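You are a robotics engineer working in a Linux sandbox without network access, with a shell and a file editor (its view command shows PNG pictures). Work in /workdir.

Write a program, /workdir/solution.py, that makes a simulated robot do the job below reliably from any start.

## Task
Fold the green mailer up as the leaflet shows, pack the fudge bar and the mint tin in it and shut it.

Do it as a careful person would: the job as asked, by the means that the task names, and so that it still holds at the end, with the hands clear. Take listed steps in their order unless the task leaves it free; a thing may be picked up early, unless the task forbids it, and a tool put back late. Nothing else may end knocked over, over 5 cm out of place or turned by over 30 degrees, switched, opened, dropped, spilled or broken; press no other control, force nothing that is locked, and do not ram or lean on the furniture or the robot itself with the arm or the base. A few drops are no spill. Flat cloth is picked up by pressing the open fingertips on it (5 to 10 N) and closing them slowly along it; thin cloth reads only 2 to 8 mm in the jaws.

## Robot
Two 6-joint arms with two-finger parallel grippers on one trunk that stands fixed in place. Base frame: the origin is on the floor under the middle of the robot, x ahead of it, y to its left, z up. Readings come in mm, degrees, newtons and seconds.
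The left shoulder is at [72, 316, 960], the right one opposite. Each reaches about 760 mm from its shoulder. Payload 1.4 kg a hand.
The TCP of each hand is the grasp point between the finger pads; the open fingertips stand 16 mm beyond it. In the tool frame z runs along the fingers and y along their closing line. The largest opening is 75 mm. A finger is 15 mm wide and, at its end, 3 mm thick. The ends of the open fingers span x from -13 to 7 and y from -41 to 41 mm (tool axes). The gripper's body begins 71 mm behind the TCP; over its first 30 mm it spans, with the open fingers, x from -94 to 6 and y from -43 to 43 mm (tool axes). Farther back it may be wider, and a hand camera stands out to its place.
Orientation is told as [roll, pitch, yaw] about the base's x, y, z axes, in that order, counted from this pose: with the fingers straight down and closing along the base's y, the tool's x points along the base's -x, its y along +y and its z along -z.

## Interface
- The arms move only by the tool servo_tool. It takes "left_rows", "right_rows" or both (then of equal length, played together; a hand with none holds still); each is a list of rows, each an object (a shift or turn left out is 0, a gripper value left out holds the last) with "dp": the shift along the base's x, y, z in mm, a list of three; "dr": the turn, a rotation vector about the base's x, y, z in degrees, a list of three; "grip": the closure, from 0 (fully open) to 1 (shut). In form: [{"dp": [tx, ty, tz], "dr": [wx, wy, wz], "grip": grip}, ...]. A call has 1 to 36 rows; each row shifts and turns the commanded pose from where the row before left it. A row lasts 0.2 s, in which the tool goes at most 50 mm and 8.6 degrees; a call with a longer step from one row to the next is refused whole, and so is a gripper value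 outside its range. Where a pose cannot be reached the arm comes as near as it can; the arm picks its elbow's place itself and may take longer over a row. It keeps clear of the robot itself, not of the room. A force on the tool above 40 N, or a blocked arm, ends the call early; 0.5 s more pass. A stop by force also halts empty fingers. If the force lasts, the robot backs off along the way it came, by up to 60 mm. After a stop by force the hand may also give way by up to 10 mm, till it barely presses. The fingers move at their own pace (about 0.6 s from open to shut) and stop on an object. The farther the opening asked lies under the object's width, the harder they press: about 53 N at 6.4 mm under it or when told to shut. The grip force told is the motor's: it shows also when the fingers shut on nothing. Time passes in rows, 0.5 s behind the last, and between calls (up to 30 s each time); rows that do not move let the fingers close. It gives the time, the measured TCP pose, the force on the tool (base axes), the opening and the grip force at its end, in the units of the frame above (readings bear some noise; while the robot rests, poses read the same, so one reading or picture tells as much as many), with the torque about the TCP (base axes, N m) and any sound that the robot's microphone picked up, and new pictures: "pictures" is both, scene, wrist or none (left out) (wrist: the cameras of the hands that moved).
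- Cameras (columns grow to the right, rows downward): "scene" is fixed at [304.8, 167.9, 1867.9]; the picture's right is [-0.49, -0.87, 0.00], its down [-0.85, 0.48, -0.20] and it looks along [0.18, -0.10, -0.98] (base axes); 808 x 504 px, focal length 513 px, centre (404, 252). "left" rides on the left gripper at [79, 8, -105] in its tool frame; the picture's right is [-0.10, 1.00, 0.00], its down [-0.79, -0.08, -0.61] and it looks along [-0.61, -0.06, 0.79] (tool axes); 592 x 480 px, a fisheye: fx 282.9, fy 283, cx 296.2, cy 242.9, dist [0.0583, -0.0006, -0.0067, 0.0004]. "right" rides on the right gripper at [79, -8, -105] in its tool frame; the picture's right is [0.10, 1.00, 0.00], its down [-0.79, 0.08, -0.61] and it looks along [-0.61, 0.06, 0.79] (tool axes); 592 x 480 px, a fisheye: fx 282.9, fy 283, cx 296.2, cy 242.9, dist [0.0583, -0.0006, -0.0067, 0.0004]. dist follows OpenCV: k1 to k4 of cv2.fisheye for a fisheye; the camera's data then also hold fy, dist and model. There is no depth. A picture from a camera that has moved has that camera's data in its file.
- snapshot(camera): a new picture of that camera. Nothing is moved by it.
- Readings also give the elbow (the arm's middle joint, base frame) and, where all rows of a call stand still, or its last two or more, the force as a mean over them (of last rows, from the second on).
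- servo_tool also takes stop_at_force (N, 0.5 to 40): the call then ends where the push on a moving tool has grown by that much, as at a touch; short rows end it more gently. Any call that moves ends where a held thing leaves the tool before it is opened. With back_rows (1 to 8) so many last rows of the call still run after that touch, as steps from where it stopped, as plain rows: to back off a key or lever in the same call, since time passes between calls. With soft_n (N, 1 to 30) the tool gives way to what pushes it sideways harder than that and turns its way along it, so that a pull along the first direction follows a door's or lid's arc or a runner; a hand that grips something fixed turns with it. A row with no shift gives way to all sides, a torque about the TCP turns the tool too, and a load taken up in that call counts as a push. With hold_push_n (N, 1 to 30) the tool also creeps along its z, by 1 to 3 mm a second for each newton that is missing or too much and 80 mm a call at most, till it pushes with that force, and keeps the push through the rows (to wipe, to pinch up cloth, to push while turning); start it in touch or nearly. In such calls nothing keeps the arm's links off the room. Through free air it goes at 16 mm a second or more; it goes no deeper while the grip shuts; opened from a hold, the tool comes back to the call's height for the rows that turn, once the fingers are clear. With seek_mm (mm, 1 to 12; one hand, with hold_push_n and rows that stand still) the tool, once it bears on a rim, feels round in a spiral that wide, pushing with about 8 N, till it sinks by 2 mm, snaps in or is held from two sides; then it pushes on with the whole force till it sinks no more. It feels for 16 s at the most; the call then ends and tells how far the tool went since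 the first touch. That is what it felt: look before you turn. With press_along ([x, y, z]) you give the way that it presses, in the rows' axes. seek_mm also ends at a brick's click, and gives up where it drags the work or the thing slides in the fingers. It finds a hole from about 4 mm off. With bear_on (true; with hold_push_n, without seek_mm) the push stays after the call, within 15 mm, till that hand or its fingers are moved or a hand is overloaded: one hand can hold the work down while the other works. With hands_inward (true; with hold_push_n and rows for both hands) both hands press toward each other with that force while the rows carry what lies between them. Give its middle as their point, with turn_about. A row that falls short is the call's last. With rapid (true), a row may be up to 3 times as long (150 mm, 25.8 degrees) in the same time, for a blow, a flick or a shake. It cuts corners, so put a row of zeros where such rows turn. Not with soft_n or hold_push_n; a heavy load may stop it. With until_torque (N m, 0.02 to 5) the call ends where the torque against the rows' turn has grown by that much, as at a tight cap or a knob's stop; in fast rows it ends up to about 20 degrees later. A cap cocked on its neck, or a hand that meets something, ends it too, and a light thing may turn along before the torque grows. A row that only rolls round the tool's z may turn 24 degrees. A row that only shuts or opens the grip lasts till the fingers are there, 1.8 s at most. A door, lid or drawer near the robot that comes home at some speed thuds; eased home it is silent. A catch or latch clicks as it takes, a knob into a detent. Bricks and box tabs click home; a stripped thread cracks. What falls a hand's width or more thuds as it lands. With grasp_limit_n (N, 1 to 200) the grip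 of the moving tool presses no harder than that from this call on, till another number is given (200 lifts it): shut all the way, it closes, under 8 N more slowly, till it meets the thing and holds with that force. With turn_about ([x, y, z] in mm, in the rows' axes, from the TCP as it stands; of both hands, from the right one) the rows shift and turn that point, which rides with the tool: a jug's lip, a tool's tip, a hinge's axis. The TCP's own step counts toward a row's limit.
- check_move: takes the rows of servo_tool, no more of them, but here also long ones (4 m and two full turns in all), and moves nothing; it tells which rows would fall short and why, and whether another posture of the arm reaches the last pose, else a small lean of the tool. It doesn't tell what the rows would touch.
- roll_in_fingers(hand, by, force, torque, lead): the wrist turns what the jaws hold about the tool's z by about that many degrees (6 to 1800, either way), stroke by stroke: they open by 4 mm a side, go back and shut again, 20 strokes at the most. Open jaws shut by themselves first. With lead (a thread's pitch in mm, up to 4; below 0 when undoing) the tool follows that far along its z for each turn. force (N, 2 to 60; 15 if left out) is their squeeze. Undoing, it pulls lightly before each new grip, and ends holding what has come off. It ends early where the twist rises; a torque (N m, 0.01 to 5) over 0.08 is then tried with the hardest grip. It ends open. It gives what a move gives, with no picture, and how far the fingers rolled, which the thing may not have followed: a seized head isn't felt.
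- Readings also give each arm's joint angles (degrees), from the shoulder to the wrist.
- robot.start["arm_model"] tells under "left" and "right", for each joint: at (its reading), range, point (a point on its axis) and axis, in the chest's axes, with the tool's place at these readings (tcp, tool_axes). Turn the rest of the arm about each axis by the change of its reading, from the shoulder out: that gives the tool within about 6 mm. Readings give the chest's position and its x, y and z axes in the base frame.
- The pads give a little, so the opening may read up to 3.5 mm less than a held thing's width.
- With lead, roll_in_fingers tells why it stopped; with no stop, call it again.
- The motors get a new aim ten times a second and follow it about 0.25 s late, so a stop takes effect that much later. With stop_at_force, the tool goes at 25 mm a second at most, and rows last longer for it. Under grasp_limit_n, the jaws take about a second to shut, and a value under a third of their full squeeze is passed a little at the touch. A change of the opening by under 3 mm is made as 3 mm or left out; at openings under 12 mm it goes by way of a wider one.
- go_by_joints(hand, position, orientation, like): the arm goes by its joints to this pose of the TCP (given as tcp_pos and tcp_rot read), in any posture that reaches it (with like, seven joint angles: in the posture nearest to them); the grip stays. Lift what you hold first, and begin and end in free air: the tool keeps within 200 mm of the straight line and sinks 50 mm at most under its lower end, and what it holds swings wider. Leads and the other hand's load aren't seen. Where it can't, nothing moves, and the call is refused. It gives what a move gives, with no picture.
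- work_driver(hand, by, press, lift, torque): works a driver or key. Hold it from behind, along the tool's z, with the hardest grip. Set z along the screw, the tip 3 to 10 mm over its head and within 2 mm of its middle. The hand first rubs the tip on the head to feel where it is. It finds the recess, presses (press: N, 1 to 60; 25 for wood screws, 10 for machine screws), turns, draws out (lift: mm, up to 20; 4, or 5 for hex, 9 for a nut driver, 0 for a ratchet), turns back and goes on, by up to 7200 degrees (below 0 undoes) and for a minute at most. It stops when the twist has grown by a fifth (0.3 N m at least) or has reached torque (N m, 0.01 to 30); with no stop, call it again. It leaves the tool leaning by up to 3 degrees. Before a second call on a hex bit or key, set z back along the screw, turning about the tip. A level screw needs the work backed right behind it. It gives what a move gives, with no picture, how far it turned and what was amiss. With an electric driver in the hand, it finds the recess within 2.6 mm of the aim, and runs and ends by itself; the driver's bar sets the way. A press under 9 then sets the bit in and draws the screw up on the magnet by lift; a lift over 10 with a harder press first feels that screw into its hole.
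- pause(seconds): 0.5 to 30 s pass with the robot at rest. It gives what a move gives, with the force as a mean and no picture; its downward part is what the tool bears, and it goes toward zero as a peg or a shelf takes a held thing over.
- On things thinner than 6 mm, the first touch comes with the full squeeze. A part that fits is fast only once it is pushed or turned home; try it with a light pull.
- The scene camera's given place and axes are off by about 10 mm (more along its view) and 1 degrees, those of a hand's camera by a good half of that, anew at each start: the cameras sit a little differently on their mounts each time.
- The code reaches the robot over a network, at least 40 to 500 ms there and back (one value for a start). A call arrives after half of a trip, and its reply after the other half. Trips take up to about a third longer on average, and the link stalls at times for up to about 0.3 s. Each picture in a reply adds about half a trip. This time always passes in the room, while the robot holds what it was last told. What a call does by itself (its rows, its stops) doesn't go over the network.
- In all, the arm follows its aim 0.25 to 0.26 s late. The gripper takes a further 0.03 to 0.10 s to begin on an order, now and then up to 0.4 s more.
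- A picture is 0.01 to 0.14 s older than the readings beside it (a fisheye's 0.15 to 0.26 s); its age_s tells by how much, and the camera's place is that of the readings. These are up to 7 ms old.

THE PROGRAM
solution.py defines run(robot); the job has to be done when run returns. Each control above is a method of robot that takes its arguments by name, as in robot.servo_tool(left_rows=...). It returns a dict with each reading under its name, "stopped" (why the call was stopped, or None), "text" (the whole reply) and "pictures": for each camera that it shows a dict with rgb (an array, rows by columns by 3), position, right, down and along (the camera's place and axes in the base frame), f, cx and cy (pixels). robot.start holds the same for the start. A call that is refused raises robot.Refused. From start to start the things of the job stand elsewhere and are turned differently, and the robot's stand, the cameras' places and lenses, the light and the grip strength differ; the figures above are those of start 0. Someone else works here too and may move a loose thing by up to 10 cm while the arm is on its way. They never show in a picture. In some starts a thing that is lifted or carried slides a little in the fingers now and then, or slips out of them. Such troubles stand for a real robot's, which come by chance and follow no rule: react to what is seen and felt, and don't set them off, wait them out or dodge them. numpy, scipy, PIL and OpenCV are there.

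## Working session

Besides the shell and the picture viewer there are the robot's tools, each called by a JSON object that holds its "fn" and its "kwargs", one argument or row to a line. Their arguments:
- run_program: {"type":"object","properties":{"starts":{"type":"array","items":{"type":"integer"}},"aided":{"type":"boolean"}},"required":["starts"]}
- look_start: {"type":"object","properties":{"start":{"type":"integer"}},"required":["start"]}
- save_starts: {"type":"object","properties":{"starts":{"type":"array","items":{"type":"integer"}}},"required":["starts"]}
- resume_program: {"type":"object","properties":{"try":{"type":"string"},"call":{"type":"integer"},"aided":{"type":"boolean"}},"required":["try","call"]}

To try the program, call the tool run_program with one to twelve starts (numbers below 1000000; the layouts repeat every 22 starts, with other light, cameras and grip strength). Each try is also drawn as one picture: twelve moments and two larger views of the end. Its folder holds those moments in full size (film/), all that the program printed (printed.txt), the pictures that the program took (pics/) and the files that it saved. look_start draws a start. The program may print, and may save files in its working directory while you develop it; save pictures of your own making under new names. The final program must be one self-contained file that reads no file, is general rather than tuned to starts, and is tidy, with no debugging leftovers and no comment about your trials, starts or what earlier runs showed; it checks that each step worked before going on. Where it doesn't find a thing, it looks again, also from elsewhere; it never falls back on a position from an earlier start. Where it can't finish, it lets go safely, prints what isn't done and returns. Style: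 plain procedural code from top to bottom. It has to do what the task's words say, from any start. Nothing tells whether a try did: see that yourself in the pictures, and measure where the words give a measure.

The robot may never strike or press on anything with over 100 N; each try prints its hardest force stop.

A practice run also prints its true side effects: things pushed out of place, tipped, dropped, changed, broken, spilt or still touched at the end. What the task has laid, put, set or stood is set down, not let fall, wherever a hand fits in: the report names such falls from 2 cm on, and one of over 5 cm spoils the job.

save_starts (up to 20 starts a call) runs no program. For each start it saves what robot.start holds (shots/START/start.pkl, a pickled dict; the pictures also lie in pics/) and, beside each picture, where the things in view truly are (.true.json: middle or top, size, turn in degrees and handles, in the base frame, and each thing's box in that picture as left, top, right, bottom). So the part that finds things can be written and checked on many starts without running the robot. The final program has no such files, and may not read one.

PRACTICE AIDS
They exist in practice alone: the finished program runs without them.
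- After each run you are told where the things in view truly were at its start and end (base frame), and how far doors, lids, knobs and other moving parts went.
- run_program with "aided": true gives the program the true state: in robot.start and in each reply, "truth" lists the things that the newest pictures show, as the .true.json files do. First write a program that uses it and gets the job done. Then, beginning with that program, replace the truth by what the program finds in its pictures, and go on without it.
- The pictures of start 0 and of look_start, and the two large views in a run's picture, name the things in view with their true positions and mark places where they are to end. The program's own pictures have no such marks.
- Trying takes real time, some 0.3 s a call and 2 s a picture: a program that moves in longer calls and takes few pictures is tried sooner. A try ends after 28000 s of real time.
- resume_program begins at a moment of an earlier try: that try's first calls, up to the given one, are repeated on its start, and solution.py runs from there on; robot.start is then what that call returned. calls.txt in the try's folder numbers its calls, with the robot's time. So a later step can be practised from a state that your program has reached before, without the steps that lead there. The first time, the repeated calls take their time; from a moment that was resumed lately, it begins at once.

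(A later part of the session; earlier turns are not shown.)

```bash
cd /workdir && cat dev/parts/72_ears.py dev/parts/58_locate.py dev/parts/90_run.py
```

```text
# ---------------------------------------------------------------- the ears and the side walls

def facing_place():
    """Where the mailer stands with its front wall toward the robot."""
    return vec(max(392, rig.table.near + 68), 0, -90)


def bearing(name, point, folds, axes, force=0.0, gap=4.0):
    """The stop at which shut fingers bear on the outside of a panel, at a point of the flat blank, with these folds."""
    turn, origin = panel_frames(box.place, {**box.folds, **folds})[name]
    return stop(turn @ vec(*point, -gap) + origin, axes, 0, force * turn[:, 2])


def box_axes(hand, lean, back, heading=0.0):
    """Tool axes for the mailer with its lid away from the robot; lean and heading count toward the hand's own side."""
    return tool_axes(box.place[2] + 90 - SIDE[hand] * heading, SIDE[hand] * lean, back)


def on_front_wall(hand, angle=90.0, height=0.0, down=0.0, above=0.0):
    """The stop at which a hand, leaning to its own side, has the middle of the front wall between its fingers."""
    axes = box_axes(hand, angle - 90, 48, -90)
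    along = yawed(box.place[2]) @ vec(0, -cos(angle), sin(angle))
    return stop(on_box(SIDE[hand] * 5, -FLOOR_V, 1.5 + height) + (28 + above) * along, axes, None, (0, 0, -down))


def grip_front_wall(hand):
    """Take the front wall, stand it upright, and hold the mailer down by it."""
    angle = box.folds["front"]
    travel(hand, stop(*on_front_wall(hand, angle, above=60)[:2], 40))
    move(hand, [on_front_wall(hand, angle)], hold=0.2)
    grip_card(hand, 25)
    if not is_at(facing_place(), 12, 4):
        move(hand, [on_front_wall(hand, angle, 3)])
        box.place = facing_place()
        move(hand, [on_front_wall(hand, angle, 3)], 60, 20)
    move(hand, [on_front_wall(hand, angle, down=6), on_front_wall(hand, down=12)], 60)
    box.folds["front"] = 90


def release_front_wall(hand):
    move(hand, [on_front_wall(hand)])
    set_opening(hand, 36)
    move(hand, [on_front_wall(hand, above=65)], 120)


def fold_ear(hand, end):
    """Sweep an ear round as far as it goes and hold it there, so that it stays at about a right angle."""
    name, s = f"{hand} {end} ear", SIDE[hand]
    if end == "back":
        point, approach = (s * (EAR_U + 38), FLOOR_V + 18), [on_box(s * 168, 98, 45), on_box(s * 122, 96, 20)]
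        tools = (45, 4, 0), (48, -8, 16), (53, -10, 26), (55, -9, 28), (57, -6, 28), (58, -3, 29), (58, 0, 32)
    else:
        point, approach = (s * (EAR_U + 38), -FLOOR_V - 26), [on_box(s * 165, -100, 70), on_box(s * 128, -92, 26)]
        tools = (35, 5), (35, 5), (35, 10), (35, 15), (30, 20), (25, 22), (22, 22)
    axes = [box_axes(hand, *tool) for tool in tools]
    travel(hand, stop(approach[0], axes[0], 0))
    move(hand, [stop(approach[1], axes[0])], 100)
    work(hand, [bearing(name, point, {name: a}, tool, 2.5) for a, tool in zip((0, 25, 50, 75, 100, 120), axes)], 100)
    work(hand, [bearing(name, point, {name: 153 if end == "back" else 135}, axes[-1], 3)], 60, hold=4)
    work(hand, [bearing(name, point, {name: a}, axes[4]) for a in (110, 80, 55)], 100)
    box.folds[name] = 92


def stand_back_wall(hand):
    """Push the lid from behind, by its wing, till the back wall's ears stand on the floor."""
    s, axes = SIDE[hand], box_axes(hand, 58, 8)

    def behind(u, angle):
        return bearing(hand + " wing", (s * u, 185), {"back": angle, "lid": 0, hand + " wing": 0}, axes, gap=7)

    travel(hand, stop(*behind(172, 60)[:2], 0))
    move(hand, [behind(110, 60), behind(110, 80)], 100)
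    move(hand, [behind(110, 100)], 50, hold=0.6)
    move(hand, [behind(110, 86), behind(172, 86)], 100)
    box.folds["back"] = 91


def astride(hand, u, height, opening=None, down=0.0, v=12):
    """The stop at which a hand has its side's doubled wall between the fingers."""
    return stop(on_box(SIDE[hand] * u, v, height), box_axes(hand, 0, 42), opening, (0, 0, -down))


def roll_side_wall(hand):
    """Raise the outer wall, and roll the inner wall over the ears and down into the mailer."""
    s, holder = SIDE[hand], OTHER[hand]

    def crank(outer, roll, radius, v, lean, back, force, opening=0):
        folds = {hand + " outer": outer, hand + " top": roll / 2, hand + " inner": roll / 2}
        position, axes, _, push = bearing(hand + " inner", (s * (163 + radius), v), folds, box_axes(hand, lean, back), force, 3)
        return stop(position - s * axes[:, 1] * opening / 2, axes, opening, push)

    low = box_axes(hand, 50, 0)
    travel(hand, stop(on_box(s * (SIDE_EDGE + 20), -25, 35), low, 0))
    move(holder, [on_front_wall(holder, 90), on_front_wall(holder, 90, 20)], 60)
    move(hand, [stop(on_box(s * (SIDE_EDGE + 14), -25, 5), low), stop(on_box(s * (SIDE_EDGE - 9), -25, 5), low)])
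    move(holder, [on_front_wall(holder), on_front_wall(holder, down=12)], 60)
    work(hand, [crank(a, 0, 44, v, 50, back, 2) for a, v, back in ((15, -15, 0), (35, -8, 8), (55, 0, 18), (75, 6, 28), (92, 10, 36))], 130)
    work(hand, [crank(92, roll, 40, 12, lean, 42, 5, opening) for roll, lean, opening in ((25, 35, 0), (45, 18, 0), (65, 5, 30), (80, 0, 66))], 80)
    work(hand, [astride(hand, 85, 62, 66, 6), astride(hand, 85, 42, 58, 8), astride(hand, 85, 24, 46, 4)], 60, hold=0.4)
    work(hand, [astride(hand, 87, 20, 32, 2), astride(hand, 90, 20, 16)], 20)


def press_home(hand):
    """Press on the doubled wall's top with the palm, ever harder, up to a firm push."""
    heard = ""
    for down in range(8, 37, 4):
        heard += move(hand, [astride(hand, 90, 8, down=down, v=24)], 40, hold=0.2)
        if rig.reply[hand + "_wrist_force"][2] > 29:
            break
    return heard + move(hand, [astride(hand, 90, 10, v=22)], 60)


def seat_tabs(hand):
    """Pinch the doubled wall, rising so that its tabs ride over the floor; then press it home with the palm."""
    heard = set_opening(hand, 0, 0.4, grasp_limit_n=20)
    heard += move(hand, [astride(hand, 90, 32)], 20, hold=0.4)
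    set_opening(hand, 20, 0.4)
    move(hand, [astride(hand, 90, 28)])
    heard += set_opening(hand, 0, 1.6, grasp_limit_n=6)
    heard += move(hand, [astride(hand, 90, 8, down=4, v=24)], 30) + press_home(hand)
    set_opening(hand, 26)
    heard += press_home(hand)
    move(hand, [astride(hand, 90, 30, 36), astride(hand, 90, 95, v=-15)], 120)
    return "click" in heard


def fold_ears(hand):
    grip_front_wall(OTHER[hand])
    for end in ("back", "front"):
        if box.folds[f"{hand} {end} ear"] < 70:
            fold_ear(hand, end)
    rest(hand)
    release_front_wall(OTHER[hand])


def is_rolled(hand):
    return box.folds[hand + " outer"] > 78 and box.folds[hand + " top"] + box.folds[hand + " inner"] > 150


def fold_side_wall(hand):
    rolled = is_rolled(hand)
    grip_front_wall(OTHER[hand])
    if rolled:
        travel(hand, astride(hand, 90, 95, 36, v=-15))
        move(hand, [astride(hand, 90, 30), astride(hand, 90, 20, 16)], 60)
    else:
        if not box.latched:
            stand_back_wall(hand)
        roll_side_wall(hand)
    box.folds.update({f"{hand} {part}": 90 for part in ("outer", "top", "inner", "front ear", "back ear")})
    if seat_tabs(hand):
        box.latched.add(hand)
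        box.folds.update(front=90, back=90)
    rest(hand)
    release_front_wall(OTHER[hand])


# ---------------------------------------------------------------- finding the mailer and the items again

def overlap(views, maps, faces):
    return sum((silhouette(view, faces, 2) * image).sum() for view, image in zip(views, maps))


def fit_mailer(views, names, span):
    """The mailer's place, its folds with the named ones measured, and the share of its outline that fits.
    The hands' views are lined up with the mailer on the way."""
    folds, maps = dict(box.folds), [greenness(view)[::2, ::2] for view in views]
    swaying = [view for view in views if view.name in HANDS]
    place = search_place(views, folds, box.place, span, span[0] // 6)
    place = fit_outline(views, lambda values: mailer_faces(values, folds), place, vec(10, 10, 4), "mailer", (15, 9, 6), swaying)[0]
    for name in names + names[:-1][::-1]:
        angles = box.folds[name] + np.arange(-144, 110, 6)
        angles = angles[(angles > (-50 if "ear" in name else -6)) & (angles < 125)]
        folds[name] = max(angles, key=lambda angle: overlap(views, maps, mailer_faces(place, {**folds, name: angle}))
                          - 0.5 * abs(angle - box.folds[name]))
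    values, share = fit_outline(views, lambda values: mailer_faces(values[:3], {**folds, **dict(zip(names, values[3:]))}),
                                np.r_[place, [folds[name] for name in names]], np.r_[10, 10, 4, [3] * len(names)],
                                "mailer", (7, 4, 3), swaying)
    return values[:3], {**folds, **dict(zip(names, values[3:]))}, share


def looks():
    """Ever more views of the table: first with the hands at rest, then from other places."""
    for hand in HANDS:
        rest(hand)
    views = take_views("scene", *HANDS)
    yield views
    for x, y, heading in ((330, 440, 25), (340, 170, -20)):
        for hand in HANDS:
            travel(hand, stop(vec(x, -y * SIDE[hand], 215), tool_axes(-heading * SIDE[hand], 0, 12), 0), hold=0.4)
            views = views + take_views(hand)
            rest(hand)
        yield views


def in_mailer(place):
    return box.folds["left outer"] > 60 and (np.abs((place - box.place) @ yawed(box.place[2]))[:2] < (85, 55)).all()


def past_walls(view):
    """The view without what the mailer's raised panels hide."""
    raised = [(np.maximum(rim, (-np.inf, -np.inf, 20)),) for rim, _, _ in mailer_faces(box.place, box.folds) if rim[:, 2].max() > 30]
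    hidden = cv2.dilate(silhouette(view, raised), np.ones((3, 3))) if raised else 0
    return SimpleNamespace(**{**vars(view), "clear": view.clear * (1 - hidden)})


def fit_item(name, views):
    """An item's place on the table or in the mailer, or None if the views don't show it."""
    table, (length, width, height) = rig.table, ITEMS[name]
    views = [past_walls(view) for view in views]
    xs, ys = np.arange(table.near - 20, table.far, 4), np.arange(table.right - 12, table.left + 13, 4)
    grid = np.stack([*np.meshgrid(xs, ys, indexing="ij"), np.full((len(xs), len(ys)), height)], axis=-1)
    shown, seen = np.zeros((2, len(xs), len(ys)), np.float32)
    for view in views:
        pixels, sight = project(view, grid), grid - view.camera[0]
        weight = sample(view.clear, pixels) * (sight[..., 2] / np.linalg.norm(sight, axis=-1)) ** 2
        shown += weight * sample(closed(view.colour[name] > 1, 5), pixels)
        seen += weight
    best = (0.5, None)
    for turn in range(-90, 90, 10):
        local = np.abs(np.mgrid[-68:69:4, -68:69:4].transpose(1, 2, 0) @ yawed(turn)[:2, :2])
        beyond = (local - vec(length, width) / 2).max(axis=2)
        inside, around = ([cv2.filter2D(image, -1, part / part.sum(), borderType=cv2.BORDER_CONSTANT) for image in (shown, seen)]
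                          for part in (beyond < 0, (beyond > 6) & (beyond < 18)))
        scores = inside[0] / (inside[1] + 0.05) - 2 * around[0] / (around[1] + 0.01)
        if scores.max() > best[0]:
            best = scores.max(), vec(*grid.reshape(-1, 3)[scores.argmax(), :2], turn)
    if best[1] is None:
        return None
    floor = CARD if in_mailer(best[1]) else 0
    return fit_outline(views, lambda values: item_faces(name, values, floor), best[1], vec(4, 4, 4), name, (8, 5, 3))[0]


def locate(names=(), items=()):
    """Bring the mailer's place, the named folds and the named items up to date."""
    names = [name for name in names if not (box.latched and name in ("front", "back"))]
    for views in looks():
        missing = ["mailer"]
        for span in ((30, 30, 10), (132, 132, 44)):
            lined_up = [SimpleNamespace(**vars(view)) for view in views]
            place, folds, share = fit_mailer(lined_up, names, span)
            if share > 0.6:
                box.place, box.folds = place, folds
                places = {name: fit_item(name, lined_up) for name in items}
                rig.items.update({name: place for name, place in places.items() if place is not None})
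                missing = [name for name, place in places.items() if place is None]
                break
        if not missing:
            return
    raise Failed(f"the {missing[0]} doesn't show as it should")


# ---------------------------------------------------------------- the job

def survey():
    """Calibrate the hands on the flat blank, and find the table and the items."""
    map_table(calibrate())
    locate(items=ITEMS)


def step(what, is_done, action, *arguments, folds=(), items=(), tries=3):
    """A step of the job: its action is tried till the pictures after it show it done."""
    return SimpleNamespace(what=what, is_done=is_done, action=action, arguments=arguments, folds=folds, items=items, tries=tries)


def folded(angle, *names):
    return lambda: all(box.folds[name] > angle for name in names)


def job():
    ears = {hand: (hand + " back ear", hand + " front ear") for hand in HANDS}
    walls = ("front", "back", "lid") + ears["left"] + ears["right"]
    steps = [step(f"putting the {name} aside", lambda name=name: is_aside(name), put_aside, name, items=[name])
             for name in ITEMS]
    steps += [
        step("laying the blank out", lambda: is_at(sideways_place(), 22, 6), slide_blank, items=ITEMS, tries=12),
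        *steps,
        step("starting the front wall", folded(16, "front"), start_front_wall, folds=walls[:2]),
        step("folding the back wall up", folded(60, "back"), fold_back_wall, folds=walls),
        step("folding the front wall up", folded(66, "front"), fold_front_wall, folds=walls),
        step("turning the mailer", lambda: is_at(facing_place(), 45, 14), turn_box, folds=walls)]
    steps += [step(f"folding the {hand} ears in", folded(70, *ears[hand]), fold_ears, hand, folds=walls) for hand in HANDS]
    steps += [step(f"rolling the {hand} wall in", lambda hand=hand: is_rolled(hand) and hand in box.latched, fold_side_wall,
                   hand, folds=("front", "back", "lid", hand + " outer", hand + " inner")) for hand in HANDS[::-1]]
    steps += [step(f"packing the {name}", lambda name=name: in_mailer(rig.items[name]), pack, name,
                   folds=["lid"], items=ITEMS, tries=5) for name in ITEMS]
    steps += [step(f"folding the {hand} wing", folded(84, hand + " wing"), fold_wing, hand,
                   folds=("lid", "tuck", hand + " wing")) for hand in HANDS[::-1]]
    return steps + [
        step("folding the tuck", folded(52, "tuck"), crease_tuck, "right", folds=("lid", "tuck")),
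        step("shutting the lid", folded(84, "lid"), shut_lid, "right", folds=("lid", "tuck"))]


def carry_out(step):
    for _ in range(step.tries):
        if step.is_done():
            return
        try:
            step.action(*step.arguments)
        except Failed as trouble:
            print(f"While {step.what}: {trouble}.")
            withdraw()
        locate(step.folds, step.items)
    if not step.is_done():
        raise Failed(f"{step.what} didn't work")


def run(robot):
    get_ready(robot)
    steps = job()
    try:
        survey()
        while steps:
            carry_out(steps[0])
            steps.pop(0)
        print("The mailer is folded, packed and shut.")
    except Failed as trouble:
        withdraw()
        print(f"Stopped: {trouble}. Not done:", ", ".join(step.what for step in steps))
```

```bash
cd /workdir && for s in 1 7 9 14; do echo "=== start $s"; awk '/^-- 11/{p=1} /^-- 13/{p=0} p' runs/058_start$s/log.txt | head -48 | cut -c1-190; done
```

```text
=== start 1
-- 11 rolling the right wall in
204 grip_front_wall:1249 l @-5,-65,90 e0,1,1 F1,0,1 w40 
205 grip_front_wall:1250 l @-4,-59,31 e1,0,2 F0,-0,1 w40 
206 grip_card:968 l @-4,-60,30 e1,-0,1 F-0,-1,1 w2 box399,1,-91/z1,t0 F=83 
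207 grip_front_wall:1256 l @-5,-57,28 e-0,-0,-1 F-1,-1,10 w2 box400,1,-91 F=90 
208 stand_back_wall:1291 r @173,128,109 e1,0,0 F0,-2,0 w0 box400,1,-91/z1,t0 
209 stand_back_wall:1292 r @111,87,126 e1,-0,-1 F1,5,-1 w0 B=83 
210 stand_back_wall:1293 r @111,46,131 e1,4,1 F1,3,-0 w0 box399,1,-91/z3,t2 F=92 rw=6 L=3 B=92 
211 stand_back_wall:1294 r @172,72,130 e-0,-2,1 F-1,-4,0 w0 box400,1,-91/z1,t0 F=90 rw=1 L=2 B=89 
212 roll_side_wall:1313 r @246,-26,37 e1,-1,2 F0,-0,0 w0 box400,1,-91 
213 roll_side_wall:1314 l @-4,-59,46 e1,-2,-3 F-0,-1,-3 w2 box397,2,-91/z9,t8 F=83 B=86 
214 roll_side_wall:1315 r @220,-25,3 e4,0,-2 F2,4,-4 w0 box398,4,-90/z9,t7 
215 roll_side_wall:1316 l @-8,-59,28 e-3,-3,-2 F-3,-4,14 w2 box398,4,-90/z1,t0 F=91 ro=2 rt=2 
216 roll_side_wall:1317 r @92,8,117 e-2,-2,1 F0,3,-1 w0 l @-7,-58,28 e-2,-2,-1 F-5,-2,15 w2 box399,5,-90/z1,t0 ro=86 rt=7 ri=6 
217 roll_side_wall:1318 r @75,6,74 e-5,-6,-6 F3,-2,3 w66 l @-7,-58,28 e-2,-2,-2 F-5,0,12 w2 box399,5,-90 ro=82 rt=81 ri=12 
218 roll_side_wall:1319 r @80,9,22 e-5,-3,-2 F-1,-0,2 w46 l @-7,-58,28 e-2,-2,-1 F-2,-2,13 w2 rfe=89 rbe=89 ro=88 rt=86 ri=65 
219 roll_side_wall:1320 r @82,10,21 e-8,-1,1 F-4,1,0 w23 l @-7,-58,28 e-2,-2,-1 F-3,-3,12 w2 rt=90 ri=74 
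220 seat_tabs:1335 r @83,10,21 e-7,-2,1 F2,-3,3 w20 rt=83 ri=84 
221 seat_tabs:1336 r @90,7,23 e-0,-5,-9 F2,-1,-4 w9 box398,3,-91/z2,t1 ro=90 rt=69 ri=111 
222 seat_tabs:1337 r @87,10,29 e-3,-2,-3 F-2,1,-1 w20 box398,2,-91/z1,t0 ri=99 
223 seat_tabs:1338 r @85,11,30 e-5,-1,2 F-1,-0,0 w20 ri=97 
224 seat_tabs:1339 r @88,12,30 e-2,-0,2 F-1,-0,3 w14 box398,2,-91 rt=72 ri=100 
225 seat_tabs:1340 r @87,24,15 e-3,0,7 F1,-2,7 w14 box403,3,-89 rt=70 ri=105 
226 press_home:1327 r @88,24,13 e-2,0,5 F3,-6,13 w10 ri=110 
227 press_home:1327 r @88,24,12 e-2,-0,4 F1,-3,19 w10 
228 press_home:1327 r @88,23,11 e-2,-1,3 F2,-4,24 w10 
229 press_home:1327 r @87,23,11 e-3,-1,3 F-0,-5,28 w10 
230 press_home:1327 r @90,19,5 e-0,-5,-3 F0,-2,29 w10 box403,3,-89/z1,t0 
231 press_home:1330 r @88,26,15 e-2,4,5 F2,-2,-1 w10 
232 seat_tabs:1341 r @87,25,14 e-3,3,4 F1,-1,2 w26 box403,3,-89 
233 press_home:1327 r @87,25,12 e-3,1,4 F2,-4,13 w26 
234 press_home:1327 r @87,24,11 e-3,-0,3 F3,-3,16 w26 
235 press_home:1327 r @86,23,11 e-4,-1,3 F3,-4,21 w26 
236 press_home:1327 r @86,23,11 e-4,-1,3 F2,-4,27 w26 
237 press_home:1327 r @87,21,7 e-3,-3,-1 F3,-5,29 w26 
238 press_home:1330 r @87,26,14 e-3,4,4 F1,-2,0 w26 
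239 seat_tabs:1343 r @89,-14,95 e-1,1,-0 F0,2,-3 w36 box403,3,-89/z1,t0 
240 fold_side_wall:1374 r @334,-107,188 e-0,1,-2 F-0,0,-1 w0 box403,3,-89 
241 release_front_wall:1261 l @-3,-55,30 e2,2,1 F0,-0,-1 w2 box403,2,-90/z1,t0 
242 release_front_wall:1262 l @-5,-58,28 e0,-1,-1 F1,-1,-0 w36 box403,2,-90 
243 release_front_wall:1263 l @-6,-59,91 e-1,-2,-3 F-1,-0,-3 w36 
244 looks:871 l @-323,-113,185 e3,-2,-5 F2,-2,-1 w0 
247 LOCATE n=3 cpu1 403,3,-89 err 0.6,-0.8,0.4 F=88/89 B=86/86 L=2/1 ro=92/90 ri=90/109  share 0.97 
248 grip_front_wall:1249 l @-6,-59,89 e-1,1,-0 F-0,1,2 w40 
249 grip_front_wall:1250 l @-5,-57,30 e0,1,1 F1,1,1 w40 
250 grip_card:968 l @-5,-58,29 e-0,-0,-0 F-1,0,1 w2 box402,2,-90/z1,t0 F=88 
251 grip_front_wall:1256 l @-7,-57,27 e-2,-1,-2 F0,-2,12 w2 box402,2,-90 rbe=88 ro=52 rt=47 ri=65 
252 fold_side_wall:1364 r @90,-14,98 e-0,1,3 F-0,-1,1 w36 box402,2,-90/z1,t0 
=== start 7
-- 11 rolling the right wall in
214 grip_front_wall:1249 l @-7,-63,92 e-2,1,3 F-0,1,2 w40 
215 grip_front_wall:1250 l @-6,-59,32 e-1,-0,3 F1,0,0 w40 
216 grip_card:968 l @-5,-60,31 e-0,-1,2 F1,1,1 w3 box408,-5,-90/z1,t0 F=85 B=67 
217 grip_front_wall:1256 l @-6,-60,29 e-1,-3,-1 F-3,-3,13 w3 F=89 
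218 stand_back_wall:1291 r @175,128,111 e3,-0,2 F2,5,-1 w0 box408,-5,-90 
219 stand_back_wall:1292 r @111,87,125 e1,-0,-2 F1,6,-1 w0 box408,-5,-90/z1,t0 B=82 
220 stand_back_wall:1293 r @111,46,129 e1,3,-0 F0,3,1 w0 box408,-5,-90/z3,t2 F=91 B=92 L=4 rw=6 
221 stand_back_wall:1294 r @172,73,130 e-0,-1,1 F-2,-7,-1 w0 box408,-5,-90/z1,t0 F=89 B=88 L=2 rw=1 
222 roll_side_wall:1313 r @244,-24,36 e-1,1,1 F1,1,-0 w0 
223 roll_side_wall:1314 l @-6,-59,49 e-1,-2,-1 F1,-0,-1 w3 box406,-4,-90/z10,t8 F=82 B=85 
224 roll_side_wall:1315 r @220,-26,2 e4,-1,-3 F5,4,-2 w0 box406,-2,-90/z10,t7 
225 roll_side_wall:1316 l @-9,-61,29 e-4,-4,-1 F-3,0,14 w3 box406,-2,-90/z1,t0 F=90 ro=3 rt=2 
226 roll_side_wall:1317 r @91,7,114 e-3,-3,-1 F1,-1,-2 w0 l @-9,-61,28 e-4,-4,-2 F-6,-3,15 w3 box407,-1,-89/z1,t0 ro=87 rt=7 ri=6 
227 roll_side_wall:1318 r @76,6,73 e-4,-6,-7 F-0,-1,3 w66 l @-8,-61,28 e-3,-4,-1 F-4,-2,16 w3 box407,-1,-89 ro=84 rt=81 ri=12 
228 roll_side_wall:1319 r @82,6,19 e-3,-6,-5 F0,-0,1 w46 l @-8,-60,28 e-3,-4,-1 F-3,-1,13 w3 rfe=90 ro=89 rt=93 ri=60 
229 roll_side_wall:1320 r @83,8,19 e-7,-4,-1 F3,-4,2 w19 l @-8,-60,28 e-3,-4,-1 F-6,-0,15 w3 rt=78 ri=91 
230 seat_tabs:1335 r @88,8,19 e-2,-4,-1 F-3,0,2 w9 box407,-1,-89/z1,t0 rt=70 ri=110 
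231 seat_tabs:1336 r @91,6,21 e1,-6,-11 F-1,3,-5 w9 box407,-4,-90/z1,t0 
232 seat_tabs:1337 r @90,7,26 e0,-5,-6 F-0,1,-2 w20 
233 seat_tabs:1338 r @91,8,26 e1,-4,-2 F1,-1,0 w20 
234 seat_tabs:1339 r @90,11,28 e0,-1,-0 F1,-1,1 w10 
235 seat_tabs:1340 r @90,18,13 e-0,-6,5 F4,-7,11 w9 box409,-3,-89 rt=78 ri=102 
236 press_home:1327 r @89,17,12 e-1,-7,4 F3,-9,18 w9 
237 press_home:1327 r @90,16,12 e-0,-8,4 F2,-9,21 w9 
238 press_home:1327 r @89,16,11 e-1,-8,3 F5,-13,26 w9 
239 press_home:1327 r @90,15,8 e0,-9,0 F3,-11,29 w9 
240 press_home:1327 r @91,14,6 e1,-10,-2 F3,-12,33 w9 rt=80 ri=101  heard: click, click
241 press_home:1330 r @89,19,14 e-1,-3,4 F2,-1,1 w9 box410,-3,-89 
242 seat_tabs:1341 r @89,18,14 e-1,-4,4 F0,-0,1 w26 B=88 
243 press_home:1327 r @88,17,10 e-2,-7,2 F1,-5,14 w26 ro=90 rt=87 ri=94 
244 press_home:1327 r @86,17,9 e-4,-7,1 F1,-3,20 w26 rt=89 ri=92 
245 press_home:1327 r @86,17,9 e-4,-7,1 F2,-5,24 w26 
246 press_home:1327 r @86,16,7 e-4,-8,-1 F3,-7,30 w26 
247 press_home:1330 r @89,20,12 e-1,-2,2 F1,-1,0 w26 box410,-3,-89/z1,t0 
248 seat_tabs:1343 r @91,-15,94 e1,0,-1 F-2,1,-2 w36 
249 fold_side_wall:1374 r @328,-118,189 e0,-0,-1 F-1,-2,-1 w0 
250 release_front_wall:1261 l @-4,-57,32 e1,-1,2 F0,3,-3 w3 box410,-4,-89/z1,t0 
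251 release_front_wall:1262 l @-4,-57,30 e1,-0,0 F0,1,-1 w36 box410,-4,-89 
252 release_front_wall:1263 l @-8,-59,92 e-3,-3,-3 F1,-1,-3 w36 
253 looks:871 l @-331,-116,188 e1,-2,-2 F0,0,-0 w0 
256 LOCATE n=3 cpu1 408,-3,-89 err 0.6,-1.8,0.3 F=90/90 B=90/88 L=-1/1 ro=88/90 ri=90/92  share 0.88 
== s12 call 256 t=528
-- 12 rolling the left wall in
257 grip_front_wall:1249 r @5,-57,91 e0,-0,2 F-0,-1,0 w40 
258 grip_front_wall:1250 r @4,-55,31 e-1,1,2 F-0,-0,1 w40 
259 grip_card:968 r @5,-55,30 e0,1,1 F1,0,0 w3 box411,-4,-89/z1,t0 
260 grip_front_wall:1256 r @6,-57,28 e1,-0,-1 F2,-2,12 w3 
=== start 9
-- 11 rolling the right wall in
221 grip_front_wall:1249 l @-6,-68,90 e-1,1,2 F-2,-1,0 w40 
222 grip_front_wall:1250 l @-6,-61,31 e-1,-0,2 F1,1,0 w40 
223 grip_card:968 l @-6,-61,30 e-1,-0,1 F1,-1,0 w2 box394,-4,-89/z1,t0 B=67 
224 grip_front_wall:1256 l @-7,-58,28 e-2,-1,-2 F-3,-5,15 w2 box394,-4,-89 F=89 
225 stand_back_wall:1291 r @173,128,110 e1,0,2 F0,-2,1 w0 
226 stand_back_wall:1292 r @110,88,125 e0,1,-2 F-0,2,-3 w0 box394,-4,-89/z1,t0 B=82 
227 stand_back_wall:1293 r @110,47,129 e0,4,-1 F1,2,-1 w0 box394,-4,-89/z2,t2 F=91 B=92 L=3 rw=6 
228 stand_back_wall:1294 r @171,74,130 e-1,0,0 F-2,-5,-0 w0 box394,-4,-89/z1,t0 F=89 B=89 rw=1 
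229 roll_side_wall:1313 r @244,-22,36 e-1,3,1 F-3,-4,1 w0 box394,-4,-89 
230 roll_side_wall:1314 l @-6,-58,47 e-1,-2,-2 F-0,1,-2 w2 box392,-3,-90/z9,t8 F=83 B=86 L=1 
231 roll_side_wall:1315 r @220,-23,2 e4,2,-3 F3,1,-2 w0 box392,0,-89/z9,t7 
232 roll_side_wall:1316 l @-9,-60,28 e-4,-4,-2 F-3,-2,16 w2 box392,0,-89/z1,t0 F=90 rt=2 ro=2 
233 roll_side_wall:1317 r @92,9,115 e-2,-1,-1 F0,2,-1 w0 l @-9,-60,28 e-4,-3,-2 F-4,-3,14 w2 box393,1,-88/z1,t0 ri=6 rt=7 ro=86 
234 roll_side_wall:1318 r @77,8,73 e-4,-4,-7 F2,-2,2 w66 l @-9,-59,28 e-4,-3,-2 F-5,-2,14 w2 box393,1,-88 ri=12 rt=79 
235 roll_side_wall:1319 r @79,9,21 e-6,-3,-3 F-1,0,2 w46 l @-9,-59,28 e-4,-3,-2 F-3,-2,14 w2 box394,1,-88 rfe=90 ri=53 rt=98 ro=89 rbe=89 
236 roll_side_wall:1320 r @80,11,19 e-10,-1,-1 F-1,2,1 w24 l @-8,-59,28 e-3,-2,-1 F-4,-1,15 w2 ri=69 rt=93 
237 seat_tabs:1335 r @82,11,19 e-8,-1,-1 F3,-4,4 w22 ri=78 rt=87 
238 seat_tabs:1336 r @88,8,23 e-2,-4,-9 F-4,4,-7 w13 box393,-1,-89/z2,t1 ri=105 rt=70 
239 seat_tabs:1337 r @86,10,28 e-4,-2,-4 F-2,1,-1 w20 box392,-2,-89/z1,t0 ri=96 
240 seat_tabs:1338 r @85,10,27 e-6,-2,-1 F-0,-1,2 w20 
241 seat_tabs:1339 r @86,10,28 e-4,-2,0 F1,-1,0 w15 ri=98 rt=74 
242 seat_tabs:1340 r @86,26,16 e-4,2,8 F2,-5,10 w12 box400,1,-87 F=89 ri=108 rt=69 
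243 press_home:1327 r @86,26,13 e-4,2,5 F0,-2,14 w12 box400,0,-87 
244 press_home:1327 r @86,25,12 e-5,1,4 F1,-3,19 w12 
245 press_home:1327 r @86,25,11 e-4,1,3 F3,-2,23 w12 
246 press_home:1327 r @87,25,9 e-4,1,1 F1,-3,25 w9 ri=94 rt=86  heard: click, click
247 press_home:1327 r @89,21,4 e-1,-3,-4 F1,-3,29 w9 
248 press_home:1330 r @87,27,13 e-3,5,3 F2,-4,3 w9 
249 seat_tabs:1341 r @87,27,13 e-3,5,3 F-0,-0,1 w26 
250 press_home:1327 r @86,25,11 e-4,1,3 F2,-2,10 w26 B=88 
251 press_home:1327 r @85,25,10 e-5,1,2 F3,-3,18 w26 ri=92 rt=88 
252 press_home:1327 r @85,25,9 e-5,1,1 F1,-3,21 w26 
253 press_home:1327 r @85,25,9 e-5,1,1 F2,-6,24 w26 
254 press_home:1327 r @86,23,5 e-4,-1,-3 F1,-4,28 w26 
255 press_home:1327 r @88,20,2 e-2,-4,-6 F2,-4,33 w26 
256 press_home:1330 r @87,27,13 e-3,5,3 F0,1,-0 w26 box400,0,-87/z1,t0 
257 seat_tabs:1343 r @90,-15,93 e0,0,-2 F1,1,-3 w36 
258 fold_side_wall:1374 r @325,-104,190 e0,-0,0 F-1,-3,-2 w0 
259 release_front_wall:1261 l @-6,-52,31 e-1,5,1 F-2,-2,0 w2 box400,-1,-88/z1,t0 
260 release_front_wall:1262 l @-7,-55,29 e-2,1,-0 F0,0,-1 w36 box400,-1,-88 
261 release_front_wall:1263 l @-9,-57,91 e-4,-1,-4 F0,2,-4 w36 
262 looks:871 l @-335,-100,188 e1,-1,-2 F1,0,0 w0 
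265 LOCATE n=3 cpu1 398,-1,-88 err 2.2,0.1,-0.1 F=90/89 B=90/88 L=-1/1 ro=91/90 ri=97/92  share 0.97 
== s12 call 265 t=520
-- 12 rolling the left wall in
266 grip_front_wall:1249 r @5,-54,92 e0,2,2 F0,1,0 w40 
267 grip_front_wall:1250 r @4,-54,31 e-1,2,2 F-0,1,0 w40 
=== start 14
-- 11 rolling the right wall in
241 grip_front_wall:1249 l @-6,-61,90 e-1,2,0 F-0,1,1 w40 
242 grip_front_wall:1250 l @-4,-58,29 e1,1,-0 F0,1,-0 w40 
243 grip_card:968 l @-4,-58,28 e1,1,-1 F1,1,0 w2 box404,0,-90/z1,t0 F=85 
244 grip_front_wall:1253 l @-4,-58,29 e1,1,-4 F1,-0,-1 w2 
245 grip_front_wall:1255 l @-5,-57,30 e0,2,-3 F-0,3,-1 w2 box392,1,-90/z1,t1 
246 grip_front_wall:1256 l @-7,-55,27 e-2,2,-3 F-5,-3,14 w2 box391,2,-90/z1,t0 F=90 
247 stand_back_wall:1291 r @174,128,109 e2,-0,1 F-1,-4,-0 w0 
248 stand_back_wall:1292 r @111,87,122 e1,-1,-5 F0,4,-1 w0 B=85 
249 stand_back_wall:1293 r @111,49,129 e1,7,-1 F0,3,0 w0 box391,2,-90/z3,t3 B=92 F=92 rw=9 L=4 
250 stand_back_wall:1294 r @172,73,127 e0,-1,-2 F-3,-7,0 w0 box391,2,-90/z1,t0 F=90 rw=1 L=2 
251 roll_side_wall:1313 r @245,-24,35 e-0,0,0 F-1,-1,0 w0 
252 roll_side_wall:1314 l @-6,-56,45 e-1,0,-5 F1,-0,-2 w2 box389,3,-90/z9,t8 B=88 F=82 
253 roll_side_wall:1315 r @220,-22,5 e4,3,0 F1,2,-1 w0 
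254 roll_side_wall:1316 l @-9,-57,26 e-4,-1,-3 F-4,-2,14 w2 box389,3,-90/z1,t0 F=90 ro=3 rt=2 
255 roll_side_wall:1317 r @92,8,114 e-2,-2,-2 F2,0,0 w0 l @-8,-57,27 e-3,-0,-3 F-5,-2,13 w2 box390,4,-90/z1,t0 ro=86 rt=7 ri=6 
256 roll_side_wall:1318 r @76,7,72 e-4,-5,-7 F-2,1,1 w66 l @-8,-57,26 e-3,-0,-3 F-5,-2,14 w2 ro=83 rt=85 ri=12 
257 roll_side_wall:1319 r @82,6,17 e-3,-6,-7 F1,-0,2 w46 l @-8,-57,27 e-3,-0,-3 F-4,-1,13 w2 box390,4,-90 rfe=90 ro=89 rt=90 ri=65 
258 roll_side_wall:1320 r @82,9,17 e-8,-3,-3 F-4,2,1 w24 l @-7,-56,27 e-2,0,-3 F-5,-4,14 w2 box390,3,-90/z1,t0 rt=89 ri=76 
259 seat_tabs:1335 r @86,9,17 e-4,-3,-3 F-2,1,-0 w14 box390,3,-90 rt=71 ri=103 
260 seat_tabs:1336 r @92,6,20 e2,-6,-12 F-2,2,-6 w8 box389,-1,-90/z2,t1 ri=109 
261 seat_tabs:1337 r @93,5,18 e3,-7,-14 F-0,1,-1 w20 box389,-1,-90/z1,t0 
262 seat_tabs:1338 r @92,8,22 e2,-4,-6 F0,-1,-1 w20 
263 seat_tabs:1339 r @92,9,22 e2,-3,-6 F-0,1,-1 w10 rt=69 
264 seat_tabs:1340 r @88,21,20 e-2,-3,12 F2,-10,18 w9 box396,3,-88 F=89 rt=73 ri=107 
265 press_home:1327 r @89,21,19 e-1,-3,11 F3,-12,24 w9 
266 press_home:1327 r @88,20,19 e-2,-4,11 F4,-12,27 w9 
267 press_home:1327 r @90,18,14 e-0,-5,7 F4,-12,30 w9 rt=75 ri=105 
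268 press_home:1330 r @88,22,20 e-2,-0,10 F1,-6,9 w9 box397,3,-88 
269 seat_tabs:1341 r @89,22,15 e-1,-0,5 F1,-3,5 w26 rt=81 ri=98  heard: click, click
270 press_home:1327 r @86,21,13 e-4,-3,5 F0,-5,17 w26 ro=90 rt=90 ri=91 
271 press_home:1327 r @85,21,13 e-5,-3,5 F2,-6,24 w26 
272 press_home:1327 r @85,20,12 e-5,-4,4 F3,-7,27 w26 
273 press_home:1327 r @86,19,9 e-4,-5,1 F3,-8,30 w26 
274 press_home:1330 r @86,22,15 e-4,0,5 F-1,-2,5 w26 
275 seat_tabs:1343 r @91,-17,91 e1,-2,-4 F-0,1,-2 w36 box397,3,-88/z1,t0 
276 fold_side_wall:1374 r @330,-104,188 e-0,-2,-2 F-1,-4,-2 w0 
277 release_front_wall:1261 l @-3,-51,29 e2,6,-1 F-1,-1,-2 w2 box397,1,-89/z1,t0 
278 release_front_wall:1262 l @-4,-52,28 e1,5,-1 F0,1,-1 w36 box397,1,-89 
279 release_front_wall:1263 l @-5,-57,90 e0,-1,-4 F-0,2,-3 w36 
280 looks:871 l @-328,-101,187 e2,1,-3 F0,-0,-0 w0 
283 LOCATE n=3 cpu1 404,2,-88 err 1.1,1.1,0.7 F=84/89 B=91/88 L=-2/1 ro=94/90 ri=90/91  share 0.95 
284 grip_front_wall:1249 l @-4,-63,90 e1,2,1 F-0,-0,1 w40 
285 grip_front_wall:1250 l @-3,-58,30 e2,1,1 F-1,-1,2 w40 
286 grip_card:968 l @-3,-59,29 e2,1,-0 F0,0,1 w2 box401,1,-89/z5,t4 
287 grip_front_wall:1253 l @-4,-59,29 e1,1,-3 F0,-0,-2 w2 
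288 grip_front_wall:1255 l @-5,-57,29 e-0,3,-3 F1,1,-1 w2 box393,2,-89/z5,t4 
289 grip_front_wall:1256 l @-7,-54,27 e-2,2,-2 F-3,-2,13 w2 box393,2,-90 
```

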